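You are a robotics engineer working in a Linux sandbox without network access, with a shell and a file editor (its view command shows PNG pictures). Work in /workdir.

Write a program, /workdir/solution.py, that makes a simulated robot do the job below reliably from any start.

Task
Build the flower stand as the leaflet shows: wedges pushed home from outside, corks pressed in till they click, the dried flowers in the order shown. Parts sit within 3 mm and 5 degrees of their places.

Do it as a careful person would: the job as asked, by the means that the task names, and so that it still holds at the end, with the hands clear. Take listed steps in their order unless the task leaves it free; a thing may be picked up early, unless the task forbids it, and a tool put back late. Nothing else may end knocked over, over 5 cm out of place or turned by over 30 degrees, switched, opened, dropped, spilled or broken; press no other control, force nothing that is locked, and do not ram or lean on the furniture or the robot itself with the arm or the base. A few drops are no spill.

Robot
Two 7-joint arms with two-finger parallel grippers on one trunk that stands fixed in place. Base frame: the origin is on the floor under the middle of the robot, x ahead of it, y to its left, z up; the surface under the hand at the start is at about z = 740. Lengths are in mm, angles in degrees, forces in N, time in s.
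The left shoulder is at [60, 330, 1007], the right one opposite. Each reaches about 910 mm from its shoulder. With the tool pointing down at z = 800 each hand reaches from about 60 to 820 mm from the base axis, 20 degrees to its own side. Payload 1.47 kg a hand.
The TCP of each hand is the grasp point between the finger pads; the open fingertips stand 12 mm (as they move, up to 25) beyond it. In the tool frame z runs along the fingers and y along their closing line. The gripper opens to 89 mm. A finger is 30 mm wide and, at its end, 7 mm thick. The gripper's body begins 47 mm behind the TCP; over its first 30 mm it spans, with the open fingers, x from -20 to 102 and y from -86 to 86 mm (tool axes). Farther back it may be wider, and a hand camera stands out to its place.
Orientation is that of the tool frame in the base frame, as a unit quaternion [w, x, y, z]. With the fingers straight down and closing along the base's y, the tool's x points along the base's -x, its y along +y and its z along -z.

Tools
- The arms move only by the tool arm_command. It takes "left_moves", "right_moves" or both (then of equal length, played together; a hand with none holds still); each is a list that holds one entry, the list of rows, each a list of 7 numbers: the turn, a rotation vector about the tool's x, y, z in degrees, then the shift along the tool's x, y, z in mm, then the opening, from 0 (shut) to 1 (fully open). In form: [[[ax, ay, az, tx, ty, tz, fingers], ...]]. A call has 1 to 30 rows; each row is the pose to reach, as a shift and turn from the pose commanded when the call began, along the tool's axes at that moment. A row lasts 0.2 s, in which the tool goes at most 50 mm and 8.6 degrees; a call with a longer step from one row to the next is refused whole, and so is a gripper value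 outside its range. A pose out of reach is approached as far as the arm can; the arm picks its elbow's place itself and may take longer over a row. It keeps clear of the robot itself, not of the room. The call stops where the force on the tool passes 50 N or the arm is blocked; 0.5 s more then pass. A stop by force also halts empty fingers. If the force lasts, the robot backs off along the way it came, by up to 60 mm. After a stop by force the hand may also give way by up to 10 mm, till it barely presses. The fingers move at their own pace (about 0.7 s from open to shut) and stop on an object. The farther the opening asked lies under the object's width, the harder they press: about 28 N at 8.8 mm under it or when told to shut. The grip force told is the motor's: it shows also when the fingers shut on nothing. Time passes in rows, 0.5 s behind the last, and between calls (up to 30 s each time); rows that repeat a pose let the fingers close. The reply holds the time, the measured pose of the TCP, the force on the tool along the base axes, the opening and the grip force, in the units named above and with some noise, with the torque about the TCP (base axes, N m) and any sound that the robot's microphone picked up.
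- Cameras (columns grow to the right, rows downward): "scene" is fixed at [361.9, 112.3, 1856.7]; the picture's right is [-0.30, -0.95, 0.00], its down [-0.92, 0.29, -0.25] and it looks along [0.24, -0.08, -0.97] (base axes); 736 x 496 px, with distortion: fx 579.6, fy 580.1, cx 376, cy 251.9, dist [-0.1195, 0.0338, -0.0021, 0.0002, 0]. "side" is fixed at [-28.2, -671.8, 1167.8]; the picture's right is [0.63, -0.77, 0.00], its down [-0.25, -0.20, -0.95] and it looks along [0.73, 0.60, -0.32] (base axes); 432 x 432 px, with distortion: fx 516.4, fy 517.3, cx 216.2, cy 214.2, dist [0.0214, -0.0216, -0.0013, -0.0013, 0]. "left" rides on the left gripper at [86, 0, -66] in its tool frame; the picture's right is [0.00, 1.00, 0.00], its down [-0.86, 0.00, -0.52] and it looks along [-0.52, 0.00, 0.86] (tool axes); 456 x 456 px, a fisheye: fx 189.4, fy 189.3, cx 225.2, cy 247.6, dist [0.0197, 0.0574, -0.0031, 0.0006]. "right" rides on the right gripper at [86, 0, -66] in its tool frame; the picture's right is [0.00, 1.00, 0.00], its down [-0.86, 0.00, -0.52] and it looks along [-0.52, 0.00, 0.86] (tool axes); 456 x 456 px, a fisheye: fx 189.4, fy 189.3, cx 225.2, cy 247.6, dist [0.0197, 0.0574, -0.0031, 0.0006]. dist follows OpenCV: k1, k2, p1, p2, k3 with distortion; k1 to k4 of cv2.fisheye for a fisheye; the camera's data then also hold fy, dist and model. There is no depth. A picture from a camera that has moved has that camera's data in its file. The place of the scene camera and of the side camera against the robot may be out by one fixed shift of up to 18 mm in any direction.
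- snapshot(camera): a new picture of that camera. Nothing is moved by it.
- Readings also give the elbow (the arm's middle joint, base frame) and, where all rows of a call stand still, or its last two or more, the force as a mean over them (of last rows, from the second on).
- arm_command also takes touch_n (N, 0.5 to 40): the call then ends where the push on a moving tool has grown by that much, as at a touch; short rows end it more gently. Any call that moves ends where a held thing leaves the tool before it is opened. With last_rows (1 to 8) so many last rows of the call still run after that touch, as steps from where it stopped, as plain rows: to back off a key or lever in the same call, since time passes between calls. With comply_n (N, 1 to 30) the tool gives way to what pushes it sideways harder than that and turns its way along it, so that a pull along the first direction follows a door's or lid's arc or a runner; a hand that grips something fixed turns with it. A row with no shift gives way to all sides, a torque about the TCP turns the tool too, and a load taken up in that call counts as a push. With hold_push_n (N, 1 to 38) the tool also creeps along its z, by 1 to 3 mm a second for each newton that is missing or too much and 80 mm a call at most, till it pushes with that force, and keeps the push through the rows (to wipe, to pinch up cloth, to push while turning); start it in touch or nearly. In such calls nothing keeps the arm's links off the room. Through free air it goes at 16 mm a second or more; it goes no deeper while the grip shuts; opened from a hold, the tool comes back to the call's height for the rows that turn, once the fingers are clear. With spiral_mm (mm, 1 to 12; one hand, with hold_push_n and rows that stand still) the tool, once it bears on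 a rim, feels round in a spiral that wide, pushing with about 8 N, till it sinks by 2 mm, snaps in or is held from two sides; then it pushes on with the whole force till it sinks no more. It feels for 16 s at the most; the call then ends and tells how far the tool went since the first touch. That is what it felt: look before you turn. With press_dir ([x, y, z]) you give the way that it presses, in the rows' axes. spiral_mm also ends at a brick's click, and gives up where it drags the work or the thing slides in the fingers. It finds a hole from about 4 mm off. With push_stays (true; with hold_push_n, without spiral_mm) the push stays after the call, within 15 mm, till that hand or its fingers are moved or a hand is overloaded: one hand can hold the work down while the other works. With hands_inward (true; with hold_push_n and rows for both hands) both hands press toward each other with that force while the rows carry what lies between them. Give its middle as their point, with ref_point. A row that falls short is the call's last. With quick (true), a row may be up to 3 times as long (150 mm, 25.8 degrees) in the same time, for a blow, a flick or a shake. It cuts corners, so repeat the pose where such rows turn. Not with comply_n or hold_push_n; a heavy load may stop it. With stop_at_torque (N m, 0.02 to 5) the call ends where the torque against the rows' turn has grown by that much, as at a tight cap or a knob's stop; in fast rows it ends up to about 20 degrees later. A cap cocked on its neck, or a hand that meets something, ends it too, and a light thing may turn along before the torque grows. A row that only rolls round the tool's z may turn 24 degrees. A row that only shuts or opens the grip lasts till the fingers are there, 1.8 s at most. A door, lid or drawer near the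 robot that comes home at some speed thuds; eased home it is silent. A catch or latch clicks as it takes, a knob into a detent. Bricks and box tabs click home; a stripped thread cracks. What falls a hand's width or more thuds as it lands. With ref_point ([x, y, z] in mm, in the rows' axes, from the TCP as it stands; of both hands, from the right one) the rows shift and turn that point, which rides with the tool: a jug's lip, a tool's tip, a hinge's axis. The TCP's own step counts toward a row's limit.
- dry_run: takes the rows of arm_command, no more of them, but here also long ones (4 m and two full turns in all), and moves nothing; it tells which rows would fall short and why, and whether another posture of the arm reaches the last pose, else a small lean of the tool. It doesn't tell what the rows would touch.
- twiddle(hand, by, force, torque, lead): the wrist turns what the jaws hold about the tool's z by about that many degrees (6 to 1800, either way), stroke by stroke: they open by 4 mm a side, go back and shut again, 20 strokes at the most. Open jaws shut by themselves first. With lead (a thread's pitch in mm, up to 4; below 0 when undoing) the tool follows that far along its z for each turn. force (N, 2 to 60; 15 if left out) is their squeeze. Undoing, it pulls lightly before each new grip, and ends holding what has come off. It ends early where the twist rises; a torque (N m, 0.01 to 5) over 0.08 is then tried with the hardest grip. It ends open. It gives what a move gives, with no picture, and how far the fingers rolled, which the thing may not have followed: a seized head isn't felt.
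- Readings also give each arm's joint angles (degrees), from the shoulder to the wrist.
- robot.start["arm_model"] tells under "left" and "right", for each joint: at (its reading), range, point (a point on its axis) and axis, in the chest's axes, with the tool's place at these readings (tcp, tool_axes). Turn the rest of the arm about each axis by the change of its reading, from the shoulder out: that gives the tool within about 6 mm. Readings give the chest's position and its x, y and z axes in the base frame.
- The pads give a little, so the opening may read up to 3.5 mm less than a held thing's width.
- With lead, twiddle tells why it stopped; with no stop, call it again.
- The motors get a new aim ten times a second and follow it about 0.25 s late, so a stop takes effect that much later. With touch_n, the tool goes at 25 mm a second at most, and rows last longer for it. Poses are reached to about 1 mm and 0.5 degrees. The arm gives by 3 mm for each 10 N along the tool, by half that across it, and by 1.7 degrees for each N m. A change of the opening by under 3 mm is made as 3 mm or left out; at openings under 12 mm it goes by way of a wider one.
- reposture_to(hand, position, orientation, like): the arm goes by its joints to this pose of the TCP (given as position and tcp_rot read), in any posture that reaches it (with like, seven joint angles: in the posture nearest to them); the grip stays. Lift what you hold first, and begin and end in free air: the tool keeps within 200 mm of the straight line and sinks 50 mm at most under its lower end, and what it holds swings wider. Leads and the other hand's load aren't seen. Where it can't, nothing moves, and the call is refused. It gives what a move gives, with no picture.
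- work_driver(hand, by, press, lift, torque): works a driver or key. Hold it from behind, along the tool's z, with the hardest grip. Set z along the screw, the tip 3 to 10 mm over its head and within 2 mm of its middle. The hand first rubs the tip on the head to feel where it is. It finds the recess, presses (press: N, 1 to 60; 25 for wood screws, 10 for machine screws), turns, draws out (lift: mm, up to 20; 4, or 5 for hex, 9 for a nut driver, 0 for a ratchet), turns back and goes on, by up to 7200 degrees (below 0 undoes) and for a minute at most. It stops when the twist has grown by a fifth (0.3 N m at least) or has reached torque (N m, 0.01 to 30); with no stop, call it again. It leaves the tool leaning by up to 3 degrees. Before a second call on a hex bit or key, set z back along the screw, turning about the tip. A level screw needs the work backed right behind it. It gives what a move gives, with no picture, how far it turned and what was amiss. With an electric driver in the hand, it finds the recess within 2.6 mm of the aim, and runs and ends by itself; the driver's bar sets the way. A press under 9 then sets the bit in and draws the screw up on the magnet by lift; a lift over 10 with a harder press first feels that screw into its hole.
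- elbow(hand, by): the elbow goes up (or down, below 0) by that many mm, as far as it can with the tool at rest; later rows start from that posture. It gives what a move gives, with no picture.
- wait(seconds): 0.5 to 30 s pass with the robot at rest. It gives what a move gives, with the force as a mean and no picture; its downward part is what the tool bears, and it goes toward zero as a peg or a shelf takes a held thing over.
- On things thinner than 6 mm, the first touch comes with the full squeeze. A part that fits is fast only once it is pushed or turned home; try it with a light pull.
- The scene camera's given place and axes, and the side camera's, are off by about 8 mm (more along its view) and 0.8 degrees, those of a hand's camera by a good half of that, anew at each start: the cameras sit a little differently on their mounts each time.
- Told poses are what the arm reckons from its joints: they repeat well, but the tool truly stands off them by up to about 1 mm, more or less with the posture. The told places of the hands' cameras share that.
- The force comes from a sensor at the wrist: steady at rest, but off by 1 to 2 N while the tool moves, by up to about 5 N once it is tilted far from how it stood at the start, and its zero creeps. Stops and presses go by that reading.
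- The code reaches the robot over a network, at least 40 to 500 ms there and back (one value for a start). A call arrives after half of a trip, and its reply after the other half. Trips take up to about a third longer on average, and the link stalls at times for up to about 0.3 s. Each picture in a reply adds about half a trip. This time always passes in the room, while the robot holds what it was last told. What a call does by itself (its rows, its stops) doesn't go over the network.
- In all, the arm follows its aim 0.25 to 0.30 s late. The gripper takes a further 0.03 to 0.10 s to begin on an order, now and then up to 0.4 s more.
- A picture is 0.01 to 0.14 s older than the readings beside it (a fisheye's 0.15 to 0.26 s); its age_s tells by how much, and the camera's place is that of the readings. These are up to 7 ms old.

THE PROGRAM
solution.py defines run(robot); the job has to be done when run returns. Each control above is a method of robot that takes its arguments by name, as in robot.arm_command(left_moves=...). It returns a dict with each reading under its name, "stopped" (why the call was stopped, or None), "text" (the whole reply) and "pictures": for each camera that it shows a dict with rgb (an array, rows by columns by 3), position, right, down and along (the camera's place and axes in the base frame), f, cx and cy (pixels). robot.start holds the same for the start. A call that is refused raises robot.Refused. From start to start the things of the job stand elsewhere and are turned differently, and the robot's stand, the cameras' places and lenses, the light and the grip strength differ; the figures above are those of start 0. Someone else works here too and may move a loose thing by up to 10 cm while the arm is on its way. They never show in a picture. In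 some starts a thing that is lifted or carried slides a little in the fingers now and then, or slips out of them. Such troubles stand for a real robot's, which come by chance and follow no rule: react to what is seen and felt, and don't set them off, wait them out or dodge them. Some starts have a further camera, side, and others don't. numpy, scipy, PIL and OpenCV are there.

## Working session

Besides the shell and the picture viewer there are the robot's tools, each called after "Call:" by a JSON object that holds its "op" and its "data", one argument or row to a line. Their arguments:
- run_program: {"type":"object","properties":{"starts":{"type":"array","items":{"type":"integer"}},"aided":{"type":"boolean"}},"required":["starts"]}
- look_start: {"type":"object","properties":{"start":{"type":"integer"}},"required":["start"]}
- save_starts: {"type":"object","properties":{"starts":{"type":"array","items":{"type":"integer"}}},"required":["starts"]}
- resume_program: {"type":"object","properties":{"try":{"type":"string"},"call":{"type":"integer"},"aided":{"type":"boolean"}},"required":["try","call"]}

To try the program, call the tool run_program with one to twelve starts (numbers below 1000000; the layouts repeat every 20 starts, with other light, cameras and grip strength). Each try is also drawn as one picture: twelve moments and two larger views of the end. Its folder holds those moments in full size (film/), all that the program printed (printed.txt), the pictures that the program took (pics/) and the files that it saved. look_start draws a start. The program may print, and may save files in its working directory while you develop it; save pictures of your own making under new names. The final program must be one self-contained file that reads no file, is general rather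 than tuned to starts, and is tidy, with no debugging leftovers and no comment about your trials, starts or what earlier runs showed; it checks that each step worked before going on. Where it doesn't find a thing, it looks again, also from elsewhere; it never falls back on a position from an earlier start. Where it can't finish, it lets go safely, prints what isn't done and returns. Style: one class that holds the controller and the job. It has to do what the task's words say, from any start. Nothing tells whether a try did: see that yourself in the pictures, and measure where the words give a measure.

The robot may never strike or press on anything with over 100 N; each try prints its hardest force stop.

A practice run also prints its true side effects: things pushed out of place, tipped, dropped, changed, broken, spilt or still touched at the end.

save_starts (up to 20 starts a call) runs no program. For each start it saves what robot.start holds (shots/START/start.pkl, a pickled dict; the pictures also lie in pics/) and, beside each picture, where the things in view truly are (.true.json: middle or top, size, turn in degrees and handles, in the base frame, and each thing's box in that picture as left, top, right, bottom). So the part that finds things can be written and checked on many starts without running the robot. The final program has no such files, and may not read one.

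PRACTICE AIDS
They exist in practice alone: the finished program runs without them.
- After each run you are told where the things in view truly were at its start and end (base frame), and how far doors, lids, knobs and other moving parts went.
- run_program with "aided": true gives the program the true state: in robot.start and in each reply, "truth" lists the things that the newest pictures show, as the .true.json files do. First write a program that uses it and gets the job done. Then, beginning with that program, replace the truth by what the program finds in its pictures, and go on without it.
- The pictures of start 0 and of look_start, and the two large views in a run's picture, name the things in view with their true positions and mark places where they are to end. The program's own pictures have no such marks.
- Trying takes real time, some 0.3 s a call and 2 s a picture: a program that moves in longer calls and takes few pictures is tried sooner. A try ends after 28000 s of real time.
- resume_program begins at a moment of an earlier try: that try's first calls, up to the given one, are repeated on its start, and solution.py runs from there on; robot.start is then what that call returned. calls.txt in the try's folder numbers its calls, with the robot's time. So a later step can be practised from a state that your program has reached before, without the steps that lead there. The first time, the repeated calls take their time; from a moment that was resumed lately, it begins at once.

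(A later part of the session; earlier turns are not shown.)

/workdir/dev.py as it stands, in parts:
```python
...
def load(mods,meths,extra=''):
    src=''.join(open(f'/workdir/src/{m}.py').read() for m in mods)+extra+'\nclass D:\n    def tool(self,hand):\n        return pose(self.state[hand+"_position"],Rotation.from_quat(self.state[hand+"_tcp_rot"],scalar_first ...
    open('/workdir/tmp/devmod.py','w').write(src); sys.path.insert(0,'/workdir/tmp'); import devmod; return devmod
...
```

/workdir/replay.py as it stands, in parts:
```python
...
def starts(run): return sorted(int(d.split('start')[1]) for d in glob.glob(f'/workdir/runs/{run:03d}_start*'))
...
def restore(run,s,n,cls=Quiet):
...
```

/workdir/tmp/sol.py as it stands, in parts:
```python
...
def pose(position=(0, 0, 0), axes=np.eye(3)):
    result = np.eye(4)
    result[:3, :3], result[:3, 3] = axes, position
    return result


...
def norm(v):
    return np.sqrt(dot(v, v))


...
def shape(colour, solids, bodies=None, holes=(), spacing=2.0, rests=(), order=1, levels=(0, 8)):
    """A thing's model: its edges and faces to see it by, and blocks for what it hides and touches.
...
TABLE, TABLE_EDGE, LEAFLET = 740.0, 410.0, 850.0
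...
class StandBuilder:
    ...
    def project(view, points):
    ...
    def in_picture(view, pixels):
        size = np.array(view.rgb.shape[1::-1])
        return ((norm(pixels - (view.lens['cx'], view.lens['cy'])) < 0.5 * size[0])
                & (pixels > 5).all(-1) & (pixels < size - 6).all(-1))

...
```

```bash
cd /workdir; cat mock.py; cat tmp/ed.py; cat lg.py
```

```text
"""kinematic mock.  usage: mock.py [fast] [trouble] starts..."""
import sys,os,pickle,time,types,copy,traceback
os.environ['OMP_NUM_THREADS']=os.environ['OPENBLAS_NUM_THREADS']='1'
sys.path.insert(0,'/workdir')
import numpy as np,cv2,build
cv2.setNumThreads(1)
np.set_printoptions(suppress=True,linewidth=200,precision=2)
S=types.ModuleType('S'); src=build.build(); fn=f'/workdir/tmp/sol{os.getpid()}.py'; open('/workdir/tmp/sol.py','w').write(src); exec(compile(src,'/workdir/tmp/sol.py','exec'),S.__dict__)
globals().update({k:v for k,v in vars(S).items() if not k.startswith('_')})
RGB=dict(oak=(190,148,95),walnut=(85,62,52),glass=(140,153,140),slate=(72,80,88),purple=(95,72,140),yellow=(215,175,35),crimson=(150,30,60),cream=(200,195,168))
def fine_solids(k):
    m=SHAPES[k]
    if k in FLOWERS:
        L=m.radius; h=L-m.neck; w=2*m.corners[:,0].max(); z=np.linspace(-1,1,11)
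        return np.array([rod(3,0,m.neck)]+[rod(w*np.sqrt(1-((a+b)/2)**2),m.neck+h/2*(1+a),m.neck+h/2*(1+b)) for a,b in zip(z,z[1:])],float)
    if k=='wedge': return np.array([block(14,6,0,20,x=7)]+[block(4,6,0,10+x/8,x=x) for x in range(-22,0,4)],float)
    if k=='post': return np.array([block(16,30,0,72),block(16,42,16,36),block(16,27,72,74),block(16,20,72,105.7),block(16,16,105,108)],float)
    if k=='tube': return np.array([rod(25,9,92),rod(22.5,4.5,9),rod(17,1,4.5),rod(11,0,1)],float)
    if k=='cork': return np.array([rod(28,0,11),rod(21,-7,0),rod(18.5,-10,-7)],float)
    return m.solids
FINE={k:fine_solids(k) for k in SHAPES}
def in_hole(k,p):
    x,y,z=p.T
    if k=='plinth': return (z>21.9)&((abs(abs(x)-104)<8.15)&(abs(y-18)<15.15)|(abs(x)<28.8)&(abs(y+38)<2.5))
    if 'rail' in k and 'tray' not in k: return (z>9.9)&((abs(abs(x)-104)<8.4)&(abs(y)<(15.3 if 'dark' in k else 10.2))|(np.hypot(abs(abs(x)-44)-22,y)<12.7))
    if k=='post': return (abs(x)>7.9)&(abs(y)<3.4)&(z>84)&(z<94.7)
    if k=='cork': return (z>10.9)&(np.hypot(x,y)<6.15)
    if k=='parts tray': 
        yy=abs(abs(y)-56)-28; return (z>19.9)&(np.hypot(x+35,yy)<9.75)|(z>38.9)&(np.hypot(x-35,yy)<12.9)
    return np.zeros(len(p),bool)
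TOL=dict(post=1.0,wedge=.6,tube=1.5,cork=2.5,sign=1.0,**{'dark rail':2.5,'pale rail':2.5},**{f:4.5 for f in FLOWERS})
def inside(solids,p,m):
    out=np.zeros(len(p),bool)
    for s in solids:
        d=abs(p-s[:3]); h=s[3:6]+m; i=(d<h).all(1)
        if s[6]: i&=np.hypot(d[:,0],d[:,1])<h[0]
        out|=i
    return out
def world(s):
    return [Record(kind=k,shape=SHAPES[k],pose=p,level=l,seat=None,home=False) for k,p,l in pickle.load(open(f'/workdir/tmp/world{s}.pkl','rb'))]
class Mock:
    class Refused(Exception): pass
    def __init__(s,n,fast,trouble):
        s.rng=np.random.default_rng(n); s.fast=fast; s.trouble=trouble; s.warn=[]
        s.start=pickle.load(open(f'/workdir/shots/{n%20}/start.pkl','rb')); s.k=StandBuilder(s); s.things=world(n%20); s.plinth=s.things[0]
        s.T={h:s.k.tool(h) for h in HANDS}; s.q={h:s.k.joints(h) for h in HANDS}; s.w={h:88.8 for h in HANDS}; s.held=None; s.t=0; s.cpu=time.process_time(); s.used=0
        s.lens={h:dict(s.start['pictures'][h]) for h in HANDS}; s.mount={}; s.true={}; s.rays={}
        for h in HANDS:
            s.k.take_view(h,s.lens[h]); s.mount[h]=s.k.mounts[h]; s.true[h]=s.mount[h]@pose(s.rng.normal(size=3)*2.5*(not fast))@turn(s.rng.normal(size=3)*.3*(not fast),1)
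            l=s.lens[h]; px=np.stack(np.meshgrid(np.arange(456.),np.arange(456.)),-1); fl=(px-(l['cx'],l['cy']))/(l['f'],l['fy']); A=np.linspace(0,1.5,300)
            a=np.interp(norm(fl),A*np.polyval([*l['dist'][::-1],1],A**2),A)[...,None]; s.rays[h]=np.concatenate([unit(fl)*np.sin(a),np.cos(a)],-1).reshape(-1,3).astype(np.float32)
        s.start['pictures']={h:s.picture(h) for h in HANDS}; s.snapf=s.rng.uniform(14,44)
        s.victims=list(s.rng.choice(s.things[:3]+s.things[5:7]+s.things[11:21],2,replace=False)) if trouble else []
    def note(s,*a):
        m=' '.join(map(str,a)); s.b.log('MOCK',m)
        if not any('gripper/'+t.kind in m and t.seat is not None for t in s.things if t.kind in ('wedge','post',*FLOWERS)): s.warn.append('%.0f '%s.t+m)
    def picture(s,h):
        c=s.T[h]@s.mount[h]; l=dict(s.lens[h],position=c[:3,3],right=c[:3,0],down=c[:3,1],along=c[:3,2])
        if s.fast: return l
        c=s.T[h]@s.true[h]; e=c[:3,3]; R=s.rays[h]@c[:3,:3].T.astype(np.float32); D=(TABLE-e[2])/np.minimum(R[:,2],-1e-3); off=e[0]+D*R[:,0]<TABLE_EDGE
        im=np.where(off[:,None],np.float32([110,85,62]),np.float32([168,168,166])); D[off]=1e5
        g=Record(kind='g',pose=s.T[h],shape=gripper_shape(round(s.w[h])))
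        for t in s.things+[g]:
            to=carry(t.pose,t.shape.middle)-e; near=np.flatnonzero(to@to-(t.shape.radius+4)**2<np.maximum(R@to.astype(np.float32),0)**2)
            if not len(near): continue
            o=carry(inverse(t.pose),e); r=R[near]@t.pose[:3,:3]
            for j,so in enumerate(FINE.get(t.kind,g.shape.solids[:8])):
                tt=so[:3]-o; m=np.flatnonzero(tt@tt-so[3:6]@so[3:6]<np.maximum(r@tt,0)**2)
                d=first_hit([so],o,r[m],0); k=d<D[near[m]]; m=m[k]; d=d[k]
                if not len(m): continue
                p=o+r[m]*d[:,None]; u=(p-so[:3])/so[3:6]; n=np.sign(u)*(abs(u)>=abs(u).max(1,keepdims=True))
                if so[6]: n=np.where(abs(u[:,2:])>.999,n*Z,unit(u*(1,1,0)))
                if t.kind in FLOWERS and j: n=unit(p-(0,0,(t.shape.neck+t.shape.radius)/2))
                sh=.72+.3*(n@t.pose[:3,:3].T@np.array([-.35,.3,.88])); sh=sh*np.where(in_hole(t.kind,p),.4,1)
                col=(35,35,35) if t is g else (110,120,70) if t.kind in FLOWERS and not j else RGB[t.shape.colour]
                im[near[m]]=sh[:,None]*col; D[near[m]]=d
        im=cv2.GaussianBlur(im.reshape(456,456,3).astype(np.float32),(0,0),.7)+s.rng.normal(size=(456,456,1))*1.5
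        l['rgb']=np.clip(im,0,255).astype(np.uint8); return l
    def tick(s,dt):
        s.t+=dt
    def enter(s):
        d=time.process_time()-s.cpu; s.used+=d; s.t+=d
    def truth(s):
        N={'plinth':'stand plinth','post':'stepped post','tube':'glass tube','sign':'slate sign',**{f:f+' stem' for f in FLOWERS}}
        return [dict(name=N.get(t.kind,t.kind),centre=carry(t.pose,(t.shape.corners.min(0)+t.shape.corners.max(0))/2),yaw=heading(t.pose[:,0]),tilt=np.degrees(np.arccos(np.clip(t.pose[2,2],-1,1)))) for t in s.things]
    def snapshot(s,camera):
        s.enter(); s.t+=.4; o=dict(pictures={camera:s.picture(camera)},truth=s.truth()); s.cpu=time.process_time(); return o
    def reply(s,stopped=None,**more):
        o=dict(stopped=stopped,time=s.t,**more)
        for h in HANDS:
            o.update({h+'_position':s.T[h][:3,3].round(1).tolist(),h+'_tcp_rot':np.roll(Rotation.from_matrix(s.T[h][:3,:3]).as_quat(),1).round(4).tolist(),h+'_wrist_force':[0,0,0],h+'_grip_width':round(s.w[h],1),h+'_joint angles':s.q[h].round(1).tolist()})
        s.k.state=o; s.cpu=time.process_time(); return o
    def stand(s): return [s.plinth]+[t for t in s.things if t.seat is not None]
    def near_seat(s,t,P):
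        if t.kind not in STEPS: return None
        st=STEPS[t.kind]; u=unit(st.entry)
        for k,seat in enumerate(st.seats):
            if any(o.seat==k and o.kind==t.kind and o is not t for o in s.things): continue
            off=inverse(s.plinth.pose@seat)@P; a=off[:3,3]@u
            if t.kind in FLOWERS:
                foot=off[:3,3]+off[:3,2]*max(0,100-a)
                if -5<a<115 and norm(foot[:2])<4.5 and off[2,2]>.99: return k,a,norm(foot[:2])
                continue
            sy=t.shape.symmetries[np.argmax([np.trace((off@y)[:3,:3]) for y in t.shape.symmetries])]; off=off@sy
            if len(t.shape.symmetries)>2: e=norm(off[:2,3])+(off[2,2]<.997)*9
            elif t.kind=='wedge': e=max(abs(carry(off,(-24,0,0))[1]),abs(off[2,3]-a*u[2])-1)+(norm(turn_between(off,pose()))>5)*9
            else: c=t.shape.corners[t.shape.corners[:,2]<1]; e=abs(carry(off,c)-c)[:,:2].max()+(off[2,2]<.997)*9
            if -5<a<norm(st.entry)+5 and e<TOL[t.kind]: return k,a,e
    def contact(s,h,T,w):
        g=carry(T,bare(round(w))); H=s.held if s.held and s.held.hand==h else None; clouds=[('gripper',g,H.all if H else [])]
        if H and not H.drag:
            P=T@H.rel; t=H.all[0]; skip=[t]; ns=s.near_seat(t,P)
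            if ns:
                skip+=s.stand()
                if ns[1]<-.2: return 'seat'
            if norm((P-H.origin)[:2,3])<3: skip+=H.touching
            clouds.append(('load',carry(P,t.shape.cloud[::3]),skip))
        if H and H.drag: clouds.append(('plinth',carry(T@H.rel@inverse(H.origin)@H.plinth,s.plinth.shape.cloud[::9])+Z,H.all))
        for name,c,skip in clouds:
            if ((c[:,2]<TABLE-.3)&(c[:,0]>TABLE_EDGE)).any(): return name+'/table'
            if ((c[:,0]>880)&(c[:,2]<TABLE+1.7*(c[:,0]-860))).any(): return name+'/leaflet'
            lo,hi=c.min(0),c.max(0)
            for t in s.things:
                m=carry(t.pose,t.shape.middle)
                if among(t,skip) or (m<lo-t.shape.span).any() or (m>hi+t.shape.span).any(): continue
                if inside(FINE[t.kind],carry(inverse(t.pose),c[norm(c-m)<t.shape.span+1]),-.35).any(): return name+'/'+t.kind
    def set(s,h,T):
        s.T[h]=T; H=s.held
        if H and H.hand==h:
            M=T@H.rel@inverse(H.all[0].pose)
            for t in H.all: t.pose=M@t.pose
        for v in s.victims:
            if v.seat is None and not(H and among(v,H.all)) and norm(carry(v.pose,v.shape.middle)-T[:3,3])<130 and (v is s.plinth or abs(carry(v.pose,v.shape.corners)[:,2].min()-TABLE)<1) and not H:
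                s.victims=[o for o in s.victims if o is not v]; G=s.stand() if v is s.plinth else [v]; free=s.k.free_table([t for t in s.things if not among(t,G)])
                for _ in range(200):
                    M=about(carry(v.pose,v.shape.middle),pose(np.r_[s.rng.uniform(-70,70,2),0])@turn(Z,s.rng.uniform(-30,30)))
                    if free[cells(carry(M@v.pose,v.shape.cloud[::5]))].min()>15:
                        for t in G: t.pose=M@t.pose
                        s.note('moved',v.kind); break
                break
    def drop(s,t):
        m=t.shape; ups=(m.rests[:,None]@m.symmetries)[...,2,:3].reshape(-1,3)
        if len(m.symmetries)>2: ups=(m.rests@turn(Z,180-heading(t.pose[2])))[:,2,:3]
        up=ups[np.argmax(ups@t.pose[2,:3])]
        if t.kind in('tube',*FLOWERS): up=ups[1]
        t.pose=about(carry(t.pose,m.middle),tip_onto(t.pose[:3,:3]@up,Z))@t.pose; t.pose=moved(t.pose,Z*(TABLE-carry(t.pose,m.corners)[:,2].min())); t.level=True
        free=s.k.free_table([o for o in s.things if o is not t])
        for r in np.linspace(0,200,400):
            P=moved(t.pose,np.r_[s.rng.normal(size=2)*r,0])
            if free[cells(carry(P,m.cloud[::3]))].min()>3: t.pose=P; break
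    def fingers(s,h,w):
        T=s.T[h]; H=s.held if s.held and s.held.hand==h else None
        if H:
            if w<=s.w[h]: return
            s.held=None; t=H.all[0]
            if H.drag: s.plinth.pose=moved(s.plinth.pose,Z*(TABLE-s.plinth.pose[2,3]))
            else:
                ns=s.near_seat(t,t.pose)
                if ns:
                    t.seat=ns[0]; t.home=False; t.pose=s.plinth.pose@STEPS[t.kind].seats[ns[0]]@shift(ns[1]*(t.kind=='wedge'))
                    if t.kind in FLOWERS: t.pose=t.pose@turn(X,1.5)
                    if t.kind=='wedge' and ns[1]>16: t.seat=None; s.drop(t); s.note('wedge fell')
                else:
                    low=carry(t.pose,t.shape.corners)[:,2].min()-TABLE
                    if low>8: s.note('dropped',t.kind,round(low))
                    s.drop(t)
        elif w<s.w[h]-1:
            got=[]
            for t in s.things:
                p=carry(inverse(T)@t.pose,t.shape.cloud); k=(abs(p[:,0])<15)&(abs(p[:,1])<s.w[h]/2+.5)&(p[:,2]<fingertip(np.minimum(2*abs(p[:,1]),88)))&(p[:,2]>-20)
                if k.any() and abs(p[k,1]).max()>w/2: got.append((t,p[k]))
            kinds=sorted(t.kind for t,_ in got)
            if kinds==['post','wedge']:
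                t=[t for t,_ in got if t.kind=='wedge'][0]; t.home=True; t.pose=s.plinth.pose@STEPS['wedge'].seats[t.seat]; w=30
            elif got:
                if len(got)>1: s.note('gripped several',kinds)
                t,p=max(got,key=lambda g:len(g[1])); rel=inverse(T)@t.pose; c=p.mean(0); loc=carry(inverse(rel),p)
                if len(t.shape.symmetries)<3: a=rel[:3,np.argmax(abs(rel[1,:3]))]; a=a*np.sign(a[1]); rel=about(c,tip_onto(a,Y))@rel
                else: a=rel[:3,2]; rel=about(c,tip_onto(a,unit(a*(1,0,1))))@rel
                y=carry(rel,loc)[:,1]; w=np.ptp(y); rel=shift(y=-(y.max()+y.min())/2)@rel; drag=t.seat is not None and t.kind=='post' and not any(o.seat is not None and 'rail' in o.kind for o in s.things)
                touching=[o for o in s.things if o is not t and inside(FINE[o.kind],carry(inverse(o.pose),carry(t.pose,t.shape.cloud)),2).any()]
                s.held=Record(hand=h,all=[t]+[o for o in s.stand() if o is not t]*drag,rel=rel,drag=drag,origin=t.pose,touching=touching,plinth=s.plinth.pose)
                if not drag: t.seat=None
                s.set(h,T)
        s.w[h]=w
    def arms(s,h):
        s.k.state=dict(s.k.state,**{other_hand(h)+'_joint angles':s.q[other_hand(h)]}); d=s.k.nearness(h,s.q[h][None])[0]
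        if d<150: return 'arms %.0f'%d
        if s.k.arm_room(GROUND,h,s.q[h][None])[0]<0: return 'forearm/table'
    def arm_command(s,touch_n=None,hold_push_n=None,press_dir=None,spiral_mm=None,**kw):
        s.enter(); (key,rows),=kw.items(); h=key[:-6]; rows=np.array(rows[0]); assert 1<=len(rows)<=30 and (rows[:,6]>=0).all() and (rows[:,6]<=1).all()
        start=s.T[h]; P=[start]+[start@pose(r[3:6])@turn(r[:3],1) for r in rows]; stopped=None; more={}; seen=set(); s.t+=.9
        for a,b in zip(P,P[1:]):
            if apart(a,b)>50 or norm(turn_between(a,b))>8.6: s.note('REFUSED step'); s.cpu=time.process_time(); raise s.Refused('step')
        if not s.fast or 1: P=[start]+[moved(p,s.rng.normal(size=3)*.15) for p in P[1:]]
        if hold_push_n:
            H=s.held; s.t+=1.5
            if spiral_mm and H:
                s.t+=8; t=H.all[0]; s.note('spiral',t.kind)
                for _ in range(400):
                    T=moved(start,np.r_[s.rng.uniform(-3,3,2),0]); ns=s.near_seat(t,T@H.rel)
                    if ns: s.set(h,moved(T,-Z*ns[1])); break
            else:
                for t in s.things:
                    if t.kind=='cork' and t.seat is not None and norm(carry(t.pose,11*Z)-carry(start,25*Z))<14 and hold_push_n>=min(s.snapf,38) and not t.home: t.home=True; more['heard']='snap'
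            return s.reply(None,**more)
        if s.held and s.trouble and not s.held.drag and apart(start,P[-1])>30 and s.rng.random()<.03 and not s.near_seat(s.held.all[0],s.held.all[0].pose):
            t=s.held.all[0]
            if s.rng.random()<.5: s.held=None; s.drop(t); s.w[h]=0; s.note('slipped',t.kind); return s.reply('left the tool')
            s.held.rel=about(15*Z,shift(*s.rng.normal(size=3)*(2,0,2))@turn(Y,s.rng.normal()*4))@s.held.rel; s.note('slid',t.kind)
        for a,b,r in zip(P,P[1:],rows):
            s.t+=.2; q,c=s.k.postures(h,[b],s.q[h])
            if np.isinf(c[0]): s.note('fell short',h,b[:3,3].round(),s.q[h].round()); break
            if abs(q[0]-s.q[h]).max()>40: s.note('joint leap',abs(q[0]-s.q[h]).round())
            s.q[h]=q[0]; n=int(apart(a,b)/(.7 if touch_n else 12))+1
            for k in range(n):
                T=blend(a,b,(k+1)/n); c=s.contact(h,T,s.w[h])
                if c=='load/post' and s.held.all[0].kind=='wedge' and touch_n:
                    for t in s.stand(): t.pose=moved(t.pose,(T-s.T[h])[:3,3]*(1,1,0))
                    c='pushes stand'
                elif c and touch_n:
                    stopped='force changed: '+c; break
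                if c and c not in seen and c!='seat': seen.add(c); s.note('HIT',c,T[:3,3].round())
                s.set(h,T)
            c=s.arms(h)
            if c and c[:4] not in seen: seen.add(c[:4]); s.note('HIT',c)
            if stopped: break
            w0=s.w[h]; s.fingers(h,r[6]*89)
            if s.w[h]>w0+1:
                c=s.contact(h,s.T[h],s.w[h])
                if c: s.note('OPEN HIT',c)
        return s.reply(stopped)
    def reposture_to(s,hand,position,orientation,like):
        s.enter(); T=pose(position,Rotation.from_quat(np.roll(orientation,-1)).as_matrix()); q,c=s.k.postures(hand,[T],np.array(like))
        if np.isinf(c[0]): s.cpu=time.process_time(); raise s.Refused('reach')
        Q=np.linspace(s.q[hand],q[0],30); seen=set(); s.t+=2+abs(q[0]-s.q[hand]).max()/60
        for j,P in zip(Q[1:],s.k.tool_poses(hand,Q[1:])):
            s.q[hand]=j; c=s.contact(hand,P,s.w[hand]) or s.arms(hand)
            if c and c[:4] not in seen: seen.add(c[:4]); s.note('HIT (reposture)',c)
        s.set(hand,T); return s.reply()
GROUND=StandBuilder.relief([])[0]
import functools
@functools.lru_cache(None)
def bare(w): so=np.r_[gripper_shape(w).solids,CAMERA_AND_WRIST]; return np.r_[surface(so[:4],4),surface(so[4:],10)]
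class Fast(StandBuilder):
    def twin(s,t): return s.robot.things[[t is o for o in s.things].index(True)]
    def take(s,t):
        o=s.twin(t); P=o.pose@t.shape.symmetries
        if t.pose is not None and len(P)>2: P=[o.pose@turn(Z,heading((inverse(o.pose)@t.pose)[:,0]))]
        t.pose=P[0] if t.pose is None else max(P,key=lambda p:np.trace(p[:3,:3].T@t.pose[:3,:3])); t.level=o.level
    def calibrate(s,v): pass
    def recheck(s,v):
        for t in s.obstacles():
            if not among(t,s.stand()) and apart(t.pose,s.twin(t).pose)>10: s.lose(t)
    def fill(s,t,v): return 1 if apart(t.pose,s.twin(t).pose)<10 else -1
    def find_lost(s,*a):
        for t in s.things:
            if t.pose is None: s.take(t)
    def confirm(s,t,v):
        b=t.pose; s.take(t)
        if apart(b,t.pose)>4: s.lose(t); raise RuntimeError('moved')
    def sight(s,v,*g):
        s.take(s.plinth)
        for t in s.stand(): t.edges=1
        for t in s.stand()[1:]: t.pose=s.nominal(t.kind,t.seat,7*(t.kind=='wedge' and not t.home))
        if s.load: s.take(s.load.thing); s.load.grasp.pose=inverse(s.load.thing.pose)@s.tool(s.load.hand)
    def keep(s,*a,**k): s.truth=[]
    def report(s,*a): pass
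    def next_step(s):
        if s.setbacks>5: raise LookupError('mock limit')
        return StandBuilder.next_step(s)
if __name__=='__main__':
    fast='fast' in sys.argv; trouble='trouble' in sys.argv
    for n in [int(a) for a in sys.argv[1:] if a.isdigit()]:
        d=f'/workdir/tmp/mock{n}'; os.makedirs(d,exist_ok=True); os.chdir(d); t0=time.time()
        m=Mock(n,fast,trouble); m.b=b=(Fast if fast else StandBuilder)(m)
        try: b.build()
        except Exception: print(traceback.format_exc()[-900:])
        L=open('log.txt').read().splitlines()
        print(f'== {n}: sim {m.t:.0f}s cpu {m.used:.0f} real {time.time()-t0:.0f} calls {b.calls} missing',[t.kind for t in m.things if t.kind in STEPS and (t.seat is None or t.kind in('wedge','cork') and not t.home)],'parks',sum('park [' in l for l in L))
        print('   ',' | '.join(m.warn[:14])); print('   ',' | '.join(l.replace('SETBACK ','').strip() for l in L if 'SETBACK' in l)[:600],flush=True)
def sub(f,a,b,n=1):
    f=f if '.' in f else __import__('glob').glob('/workdir/src/%s_*.py'%f)[0]
    s=open(f).read(); assert s.count(a)>=1,(f,a); open(f,'w').write(s.replace(a,b) if n==0 else s.replace(a,b,n))
def cut(f,a,b,new):
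    f=f if '.' in f else __import__('glob').glob('/workdir/src/%s_*.py'%f)[0]
    s=open(f).read(); i=s.index(a); j=s.index(b,i) if b else len(s); open(f,'w').write(s[:i]+new+s[j:])
#!/usr/bin/env python3
"""lg.py run start t0 t1 [nocalls]"""
import sys,re,glob
run,s,t0,t1=sys.argv[1:5]; q='q' in sys.argv[5:]; J='j' in sys.argv[5:]
f=glob.glob(f'/workdir/runs/{int(run):03d}_*{s}/log.txt') if run!='m' else [f'/workdir/tmp/mock{s}/log.txt']
f=[x for x in f if re.search(r'(start|mock)%s/'%s,x)][0]
last=None;keep=''
for l in open(f):
    try: t=float(l.split()[0])
    except Exception: print(l.rstrip()); continue
    if not float(t0)<=t<=float(t1): continue
    l=re.sub(r'\s+',' ',l.strip()); l=l.replace('[ ','[').replace(' ]',']')
    b=l.split(' ',1)[1]
    if b.startswith('keep'): keep='k'+b.split()[1]+' '; continue
    if b.startswith('laid out') and 'fill -' in b: continue
    if b.startswith('#'):
        if q: continue
        if ' look ' in b: b=b.replace(' look ','L')[:-3 if 'left' in b else -4]; print(b,end=' '); continue
        b=re.sub(r'stopped in row (\d+) \(\w+ hand\): the force on the tool changed.*',r'TOUCH\1',b)
        if not J: b=re.sub(r' J \[[^\]]*\]','',b)
        m=re.search(r' F \[([^\]]*)\]',b)
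        if m and max(abs(float(x)) for x in m.group(1).split(','))<1.5: b=b.replace(m.group(0),'')
        b=b.replace('touch_n=','t').replace('rows','r').replace('lean ','l')
    else:
        b=re.sub(r' \w+ 0\.00/0\b','',b)
        b=keep+b; keep=''
    print(('%.0f '%t if t!=last else ' ')+b[:int(__import__('os').environ.get('W',230))]); last=t
```

```bash
cd /workdir; for s in 22 24 26 28 30 31 33 39 120 25 32 37; do echo "== $s"; W=150 ./lg.py 8 $s 0 2000 | grep -v "sight\|slid" | grep -B3 "lowered.*rail" | grep -v "^--" | sed 's/^\(#[0-9]*L[lr][a-z]* \)*//' | cut -c1-150 | head -24; done
```

```text
== 22
138 #54 l r5 [621.4 369.6 823.6] l15 w 48.0
143 #55 l r23 [525.6 -29.7 886.1] l15 w 48.0
149 #57 l r18 t5 [526.5 -28.2 804.5] l15 w 48.0 TOUCH18
 lowered dark rail left 3.4
166 #64 l r5 [621.9 284.4 824.3] l15 w 48.0
172 #65 l r23 [525.8 -29.2 885.3] l15 w 48.0
176 #67 l r11 t5 [526. -29.8 842.4] l15 w 48.0 TOUCH11
 lowered pale rail left 3.8
== 24
216 #85 l r19 [526.9 111.2 886.6] l15 w 48.0
218 #87 l r18 t5 [527.5 110.8 864.4] l15 w 48.0 TOUCH8
222 #88 l r13 t7 [527.5 110. 803.9] l15 F [0.7, -0.7, 3.4] w 48.0
 lowered dark rail left 2.7
240 #96 l r17 [528.4 110.1 885.2] l15 w 48.0
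242 #98 l r11 t5 [528.1 109.3 861.1] l15 w 48.0 TOUCH9
244 #99 l r5 t7 [528.5 109.2 860.4] l15 w 48.0 TOUCH3
 lowered pale rail left 21.6
251 #105 l r8 t7 [525.5 113.6 860.9] l24 F [0.8, 0.9, 1.8] w 48.0 TOUCH5
269 #106 l r4 hold_push_n=7 spiral_mm=3 [526. 113.7 857.6] l24 F [0.7, 0.0, 6.0] w 48.0
270 #107 l r1 [525. 114.2 857.6] l24 F [1.8, 0.5, 1.0] w 48.0
 lowered pale rail left 21.4
271 #108 l r3 [525.2 114.5 883.] l24 w 48.0
273 #110 l r3 [528.7 109.4 884.3] l16 w 48.0
276 #112 l r11 t5 [529.8 108. 841.5] l16 w 48.0 TOUCH11
 lowered pale rail left 4.3
== 26
125 #59 l r19 [536.8 32.4 886.4] l15 F [1.2, -0.1, -1.6] w 48.1
127 #61 l r18 t5 [536.8 32.6 876.9] l15 w 48.1 TOUCH5
129 #62 l r16 t7 [537.3 33. 866.5] l15 w 48.1 TOUCH5
 lowered dark rail left 65.0
130 #63 l r3 [536.1 32.4 886.2] l15 F [1.1, -0.1, -1.7] w 48.1
135 #65 l r18 t5 [537.9 31.6 805.3] l9 w 48.1 TOUCH18
 lowered dark rail left 3.8
147 #72 l r5 [656.7 320.2 823.] l0 w 48.1
152 #73 l r19 [538.7 27.3 884.7] l0 w 48.1
155 #75 l r11 t5 [539.4 27. 841.7] l0 w 48.1 TOUCH11
 lowered pale rail left 3.7
== 28
174 #73 l r5 [556. 456.5 823.4] l15 w 48.0
179 #74 l r18 [551.1 87. 884.8] l15 w 48.0
184 #76 l r18 t5 [551.4 87.4 804.3] l15 w 48.0 TOUCH18
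 lowered dark rail left 3.3
200 #85 l r5 [557. 371.6 824.3] l15 w 48.0
204 #86 l r17 [551.1 86.9 886.7] l15 w 48.0
208 #88 l r11 t5 [551.8 88.3 842.7] l15 w 48.0 TOUCH11
 lowered pale rail left 3.6
== 30
148 #57 l r5 [615.1 444. 823.3] l15 w 47.9
153 #58 l r18 [556.7 81.2 886.2] l15 w 47.9
159 #60 l r18 t5 [556.6 81.5 804.4] l15 w 47.9 TOUCH18
 lowered dark rail left 3.2
174 #67 l r5 [606.1 359.2 823.8] l15 w 47.9
178 #68 l r16 [556.4 81.8 885.8] l15 w 47.9
182 #70 l r11 t5 [556.2 81.6 842.5] l15 w 47.9 TOUCH11
 lowered pale rail left 3.3
== 31
128 #56 l r18 [548.5 74.5 885.6] l15 w 47.9
131 #58 l r18 t5 [547. 75. 864.6] l15 w 47.9 TOUCH8
134 #59 l r13 t7 [547.6 74.7 803.6] l15 w 47.9 TOUCH13
 lowered dark rail left 2.7
154 #69 l r19 [545.2 74.6 886.9] l15 w 47.9
157 #71 l r11 t5 [546.9 75.6 864.1] l15 w 47.9 TOUCH8
158 #72 l r6 t7 [545.9 75.8 860.9] l15 w 47.9 TOUCH4
 lowered pale rail left 22.2
164 #78 l r8 t7 [542.8 80.3 861.] l24 w 47.9 TOUCH5
184 #79 l r4 hold_push_n=7 spiral_mm=3 [542. 86. 839.6] l24 F [-0.7, -0.4, 5.7] w 47.9
185 #80 l r1 [541. 86.3 840.1] l24 w 47.9
 lowered pale rail left 3.8
== 33
128 #54 l r5 [594.7 314.6 823.6] l15 w 48.0
132 #55 l r19 [594.1 -39.2 885.9] l15 w 48.0
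137 #57 l r18 t5 [593. -38.9 804.8] l15 F [0.3, -1.4, 2.3] w 48.0
 lowered dark rail left 3.1
156 #65 l r19 [595.7 -44.1 884.7] l0 w 48.0
158 #67 l r11 t5 [595.4 -43.2 875.3] l0 w 48.0 TOUCH6
159 #68 l r8 t7 [595.5 -43.8 875.2] l0 w 48.0 TOUCH3
 lowered pale rail left 37.4
165 #72 l r5 t7 [595.7 -45.3 860.1] l0 w 48.0 TOUCH3
182 #73 l r4 hold_push_n=7 spiral_mm=3 [595.4 -43.6 856.8] l0 F [1.3, -1.4, 6.4] w 48.0
183 #74 l r1 [595.3 -42.9 856.8] l1 F [2.7, -1.9, 2.5] w 48.0
 lowered pale rail left 18.8
190 #80 l r8 t7 [601.4 -46.6 865.8] l9 w 48.0 TOUCH4
207 #81 l r4 hold_push_n=7 spiral_mm=3 [603.1 -48.3 859.1] l9 F [1.2, 0.6, 5.3] w 48.0
208 #82 l r1 [602.7 -48.5 858.8] l9 F [-0.3, 1.3, 2.8] w 48.0
 lowered pale rail left 23.5
== 39
135 #65 l r5 [636.5 435.8 823.4] l15 w 48.1
140 #66 l r23 [495. 92.7 885.8] l15 w 48.1
145 #68 l r18 t5 [493.5 94. 804.1] l15 w 48.1 TOUCH18
 lowered dark rail left 3.0
160 #75 l r5 [619.3 352.4 823.8] l15 w 48.1
165 #76 l r23 [492.9 94.7 887.8] l15 w 48.1
169 #78 l r11 t5 [494.3 94.2 842.4] l15 w 48.1 TOUCH11
 lowered pale rail left 4.0
== 120
144 #63 l r5 [663.4 417.9 822.7] l15 w 48.1
149 #64 l r19 [543.2 37.2 886.4] l15 w 48.1
154 #66 l r18 t5 [544. 37.1 804.6] l15 w 48.1 TOUCH18
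 lowered dark rail left 3.0
169 #73 l r5 [635.4 337.3 823.8] l15 w 48.1
173 #74 l r17 [544.2 36.7 886.3] l15 w 48.1
177 #76 l r11 t5 [543.4 37.3 843.1] l15 w 48.1 TOUCH11
 lowered pale rail left 3.6
== 25
122 #61 l r19 [551.3 98.1 887.9] l15 w 48.0
124 #63 l r18 t5 [552. 96.3 875.5] l15 w 48.0 TOUCH5
128 #64 l r15 t7 [552.6 96.6 804.] l15 F [-2.1, 0.4, 5.2] w 48.0
 lowered dark rail left 3.1
141 #71 l r5 [652.4 377.6 823.4] l15 w 48.0
145 #72 l r17 [550.9 96.1 885.2] l15 w 48.0
148 #74 l r11 t5 [552.3 97.2 842.5] l15 F [-0.9, 0.5, 1.5] w 48.0 TOUCH11
 lowered pale rail left 3.5
== 32
330 #137 l r23 [583. -68.9 885.] l15 w 48.1
332 #139 l r18 t5 [583.8 -69.5 860.7] l15 w 48.1 TOUCH9
333 #140 l r12 t7 [584. -69.9 859.9] l15 w 48.1 TOUCH3
 lowered dark rail left 58.7
342 #146 l r3 t7 [583.6 -65.7 811.6] l23 w 48.1 TOUCH3
353 #147 l r4 hold_push_n=7 spiral_mm=3 [578.7 -66.7 802.9] l20 w 48.1 stopped in row 4 (left hand): it sank and bears again, or is held from two side
354 #148 l r1 [578.5 -66.5 805.] l20 w 48.1
 lowered dark rail left 5.6
374 #156 l r23 [579. -74.4 884.8] l0 w 48.1
375 #158 l r11 t5 [579.8 -76. 875.7] l0 w 48.1 TOUCH6
377 #159 l r8 t7 [579.4 -75.9 875.6] l0 w 48.1 TOUCH3
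 lowered pale rail left 37.5
378 #160 l r1 [578.7 -75.6 884.3] l0 w 48.1
381 #162 l r11 t5 [579.7 -74.5 841.7] l1 F [-0.8, 0.7, 3.9] w 48.1
 lowered pale rail left 3.8
== 37
177 #81 l r5 [644.9 424.9 823.5] l15 w 48.1
181 #82 l r18 [552.4 72.1 887.5] l15 w 48.1
186 #84 l r18 t5 [553.2 74.1 804.3] l15 w 48.1 TOUCH18
 lowered dark rail left 3.4
198 #91 l r5 [644.8 340.7 823.5] l15 w 48.1
201 #92 l r16 [551.4 73.5 886.1] l15 w 48.1
205 #94 l r11 t5 [551.9 74.1 842.3] l15 w 48.1 TOUCH11
 lowered pale rail left 3.6
```

```bash
cd /workdir; cat replay.py; cat > tmp/edge.py <<'E'
from replay import *
ims=[]
for s in starts(8):
    b,views,k=restore(8,s,1)
    xs=np.arange(340.,520,1); ys=np.arange(-550.,550,2)
    P=np.stack(np.meshgrid(ys,xs),-1); P=np.concatenate([P[...,::-1],np.full(P.shape[:2]+(1,),TABLE)],-1)
    acc=np.zeros(P.shape); w=np.zeros(P.shape[:2])
    for v in views:
        px=b.project(v,P); ok=b.in_picture(v,px)&(px[...,1]<290)
        d=ok*(250/norm(P-v.pose[:3,3]))**10
        acc+=cv2.remap(v.rgb,px,None,cv2.INTER_LINEAR)*d[...,None]; w+=d
    im=(acc/(w[...,None]+1e-9)).astype(np.uint8)[::-1].copy()
    im[len(xs)-1-70,::6]=(255,0,0)
    cv2.putText(im,str(s),(3,15),0,.5,(255,255,0))
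    ims.append(im)
im=np.vstack([np.hstack(ims[i:i+2]) for i in range(0,12,2)])
cv2.imwrite('tmp/o.png',im[...,::-1])
E
./py tmp/edge.py
```

```text
"""rebuilds the builder's state at a kept moment of a real run"""
import sys,os,pickle,glob,re,types,json,copy,functools
os.environ['OMP_NUM_THREADS']=os.environ['OPENBLAS_NUM_THREADS']='1'
sys.path.insert(0,'/workdir')
import numpy as np,cv2,build
cv2.setNumThreads(1)
np.set_printoptions(suppress=True,linewidth=200,precision=2)
S=types.ModuleType('S'); src=build.build(); open('/workdir/tmp/sol.py','w').write(src); exec(compile(src,'/workdir/tmp/sol.py','exec'),S.__dict__)
globals().update({k:v for k,v in vars(S).items() if not k.startswith('_')})
from cam import tile,grid
from dev import overlay
NAMES={'plinth': 'stand plinth', 'post': 'stepped post', 'tube': 'glass tube', 'sign': 'slate sign', **{f: f + ' stem' for f in FLOWERS}}
@functools.lru_cache(None)
def kept(run,s):
    d=f'/workdir/runs/{run:03d}_start{s}'; f=open(d+'/kept.pkl','rb'); K={}
    while True:
        try: k=pickle.load(f); K[k['n']]=k
        except Exception: break
    calls=[int(m) for m in re.findall(r'#(\d+) look',open(d+'/log.txt').read())]
    pics=sorted([p for p in glob.glob(d+'/pics/*.png') if not os.path.basename(p).startswith('000')],key=lambda p:int(os.path.basename(p).split('_')[0]))
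    return Record(dir=d,K=K,pics=dict(zip(calls,pics)),n=(len(calls),len(pics)))
def starts(run): return sorted(int(d.split('start')[1]) for d in glob.glob(f'/workdir/runs/{run:03d}_start*'))
@functools.lru_cache(None)
def start0(l): return pickle.load(open(f'/workdir/shots/{l}/start.pkl','rb'))
class Quiet(StandBuilder):
    verbose=False
    def log(s,*a):
        s.lines.append(' '.join(map(str,a)))
        if s.verbose: print(*a)
    def keep(s,tag,views,**k): s.truth=[t for v in views for t in v.truth]
def restore(run,s,n,cls=Quiet):
    R=kept(run,s); k=R.K[n]; b=cls(Record(start=start0(s%20))); b.lines=[]
    b.mounts,b.whites=dict(k['mounts']),dict(k['whites']); views=[]
    for v in k['views']:
        p=R.pics[v['call']] if v['call'] else f"{R.dir}/pics/000_{v['hand']}.png"; h=v['hand']
        b.state={h+'_position':v['tool'][:3,3],h+'_tcp_rot':np.roll(Rotation.from_matrix(v['tool'][:3,:3]).as_quat(),1),h+'_grip_width':v['width']}
        w=b.take_view(h,dict(v['lens'],rgb=cv2.imread(p)[...,::-1].copy())); w.truth=v['truth']; w.call=v['call']; views.append(w)
    b.state=k['state']; b.openings=dict(k['openings'])
    for t,o in zip(b.things,k['things']): vars(t).update(copy.deepcopy(o))
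    if k['load']:
        l=k['load']; b.load=Record(**{**l,'thing':b.things[l['thing']],'grasp':Record(**l['grasp'])})
    b.truth=[t for v in views for t in v.truth]
    return b,views,k
def centre(t): c=t.shape.corners; return carry(t.pose,(c.min(0)+c.max(0))/2)
def true_of(b,t):
    T=[x for x in b.truth if x['name']==NAMES.get(t.kind,t.kind)]
    return min(T,key=lambda x:norm(centre(t)-x['centre'])) if T else None
def show(b,v,things=None,at=None,r=110,size=456,plain=False):
    things=b.known() if things is None else things
    E=[] if plain else [b.visible_edges(v,t,b.known(t)) for t in things]; E=[e for e in E if len(e.chosen)]
    for e in E: b.measure_edges(e,1.5,e.thing.kind=='tube')
    return overlay(b,v,E,size/456,None if at is None else (b.project(v,np.asarray(at,float)),r),size)
def save(ims,cols=3,name='o'):
    h=max(i.shape[0] for i in ims); w=max(i.shape[1] for i in ims); rows=(len(ims)+cols-1)//cols; o=np.zeros((rows*h,min(cols,len(ims))*w,3),np.uint8)
    for k,i in enumerate(ims): o[k//cols*h:k//cols*h+i.shape[0],k%cols*w:k%cols*w+i.shape[1]]=i
    cv2.imwrite(f'/workdir/tmp/{name}.png',o)
def label(im,t): cv2.putText(im,str(t),(4,16),0,.5,(0,0,0),3); cv2.putText(im,str(t),(4,16),0,.5,(255,255,255),1); return im
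```

View /workdir/tmp/o.png

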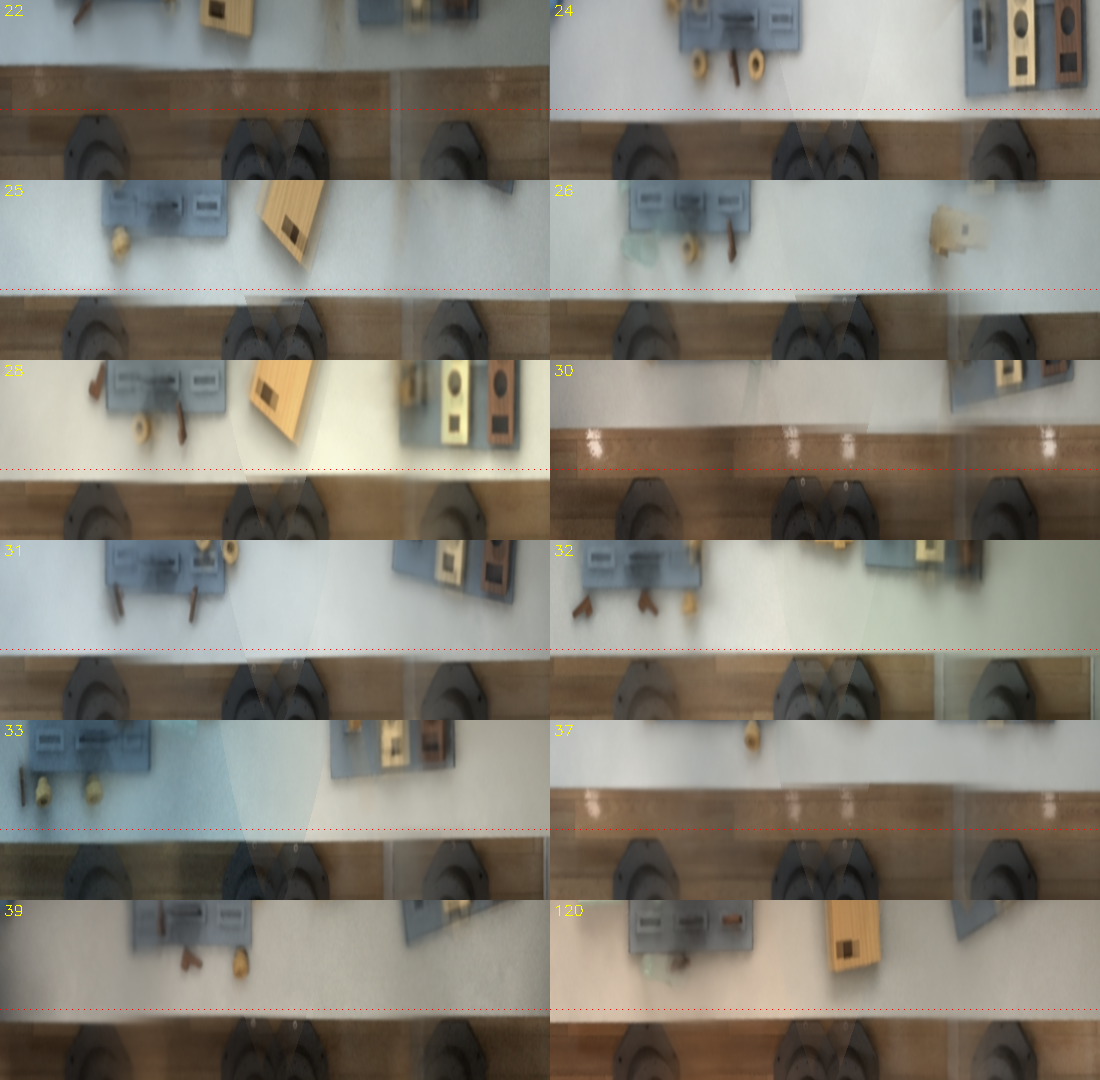

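```bash
cd /workdir; cat > tmp/edge2.py <<'E'
from replay import *
ims=[]
for s in (22,24,30,31,37,39):
    b,views,k=restore(8,s,1)
    xs=np.arange(340.,1100,2); ys=np.arange(-800.,800,2.9)
    P=np.stack(np.meshgrid(ys,xs),-1); P=np.concatenate([P[...,::-1],np.full(P.shape[:2]+(1,),TABLE)],-1)
    acc=np.zeros(P.shape); w=np.zeros(P.shape[:2])
    for v in views:
        px=b.project(v,P); ok=b.in_picture(v,px)&(px[...,1]<290)
        d=ok*(250/norm(P-v.pose[:3,3]))**20
        acc+=cv2.remap(v.rgb,px,None,cv2.INTER_LINEAR)*d[...,None]; w+=d
    im=(acc/(w[...,None]+1e-30)).astype(np.uint8)[::-1].copy()
    for x in (410,850,900): im[len(xs)-1-(x-340)//2,::6]=(255,0,0)
    cv2.putText(im,str(s),(3,15),0,.5,(255,255,0))
    ims.append(im)
im=np.vstack([np.hstack(ims[i:i+2]) for i in range(0,6,2)])
cv2.imwrite('tmp/o.png',im[...,::-1])
import json
for l in range(20):
    j=json.load(open(glob.glob(f'shots/{l}/pics/*scene*.true.json')[0])); T=j['things'] if isinstance(j,dict) else j
    print(l,[(t['name'][:10],np.round(t.get('centre',t.get('top',0))).tolist(),t.get('size') if 'leaf' in t['name'] else '') for t in T if any(w in t['name'] for w in ('leaf','table','shirt','bin','tray'))])
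E
./py tmp/edge2.py | cut -c1-260
```

```text
0 []
1 []
2 []
3 []
4 []
5 []
6 []
7 []
8 []
9 []
10 []
11 []
12 []
13 []
14 []
15 []
16 []
17 []
18 []
19 []
```

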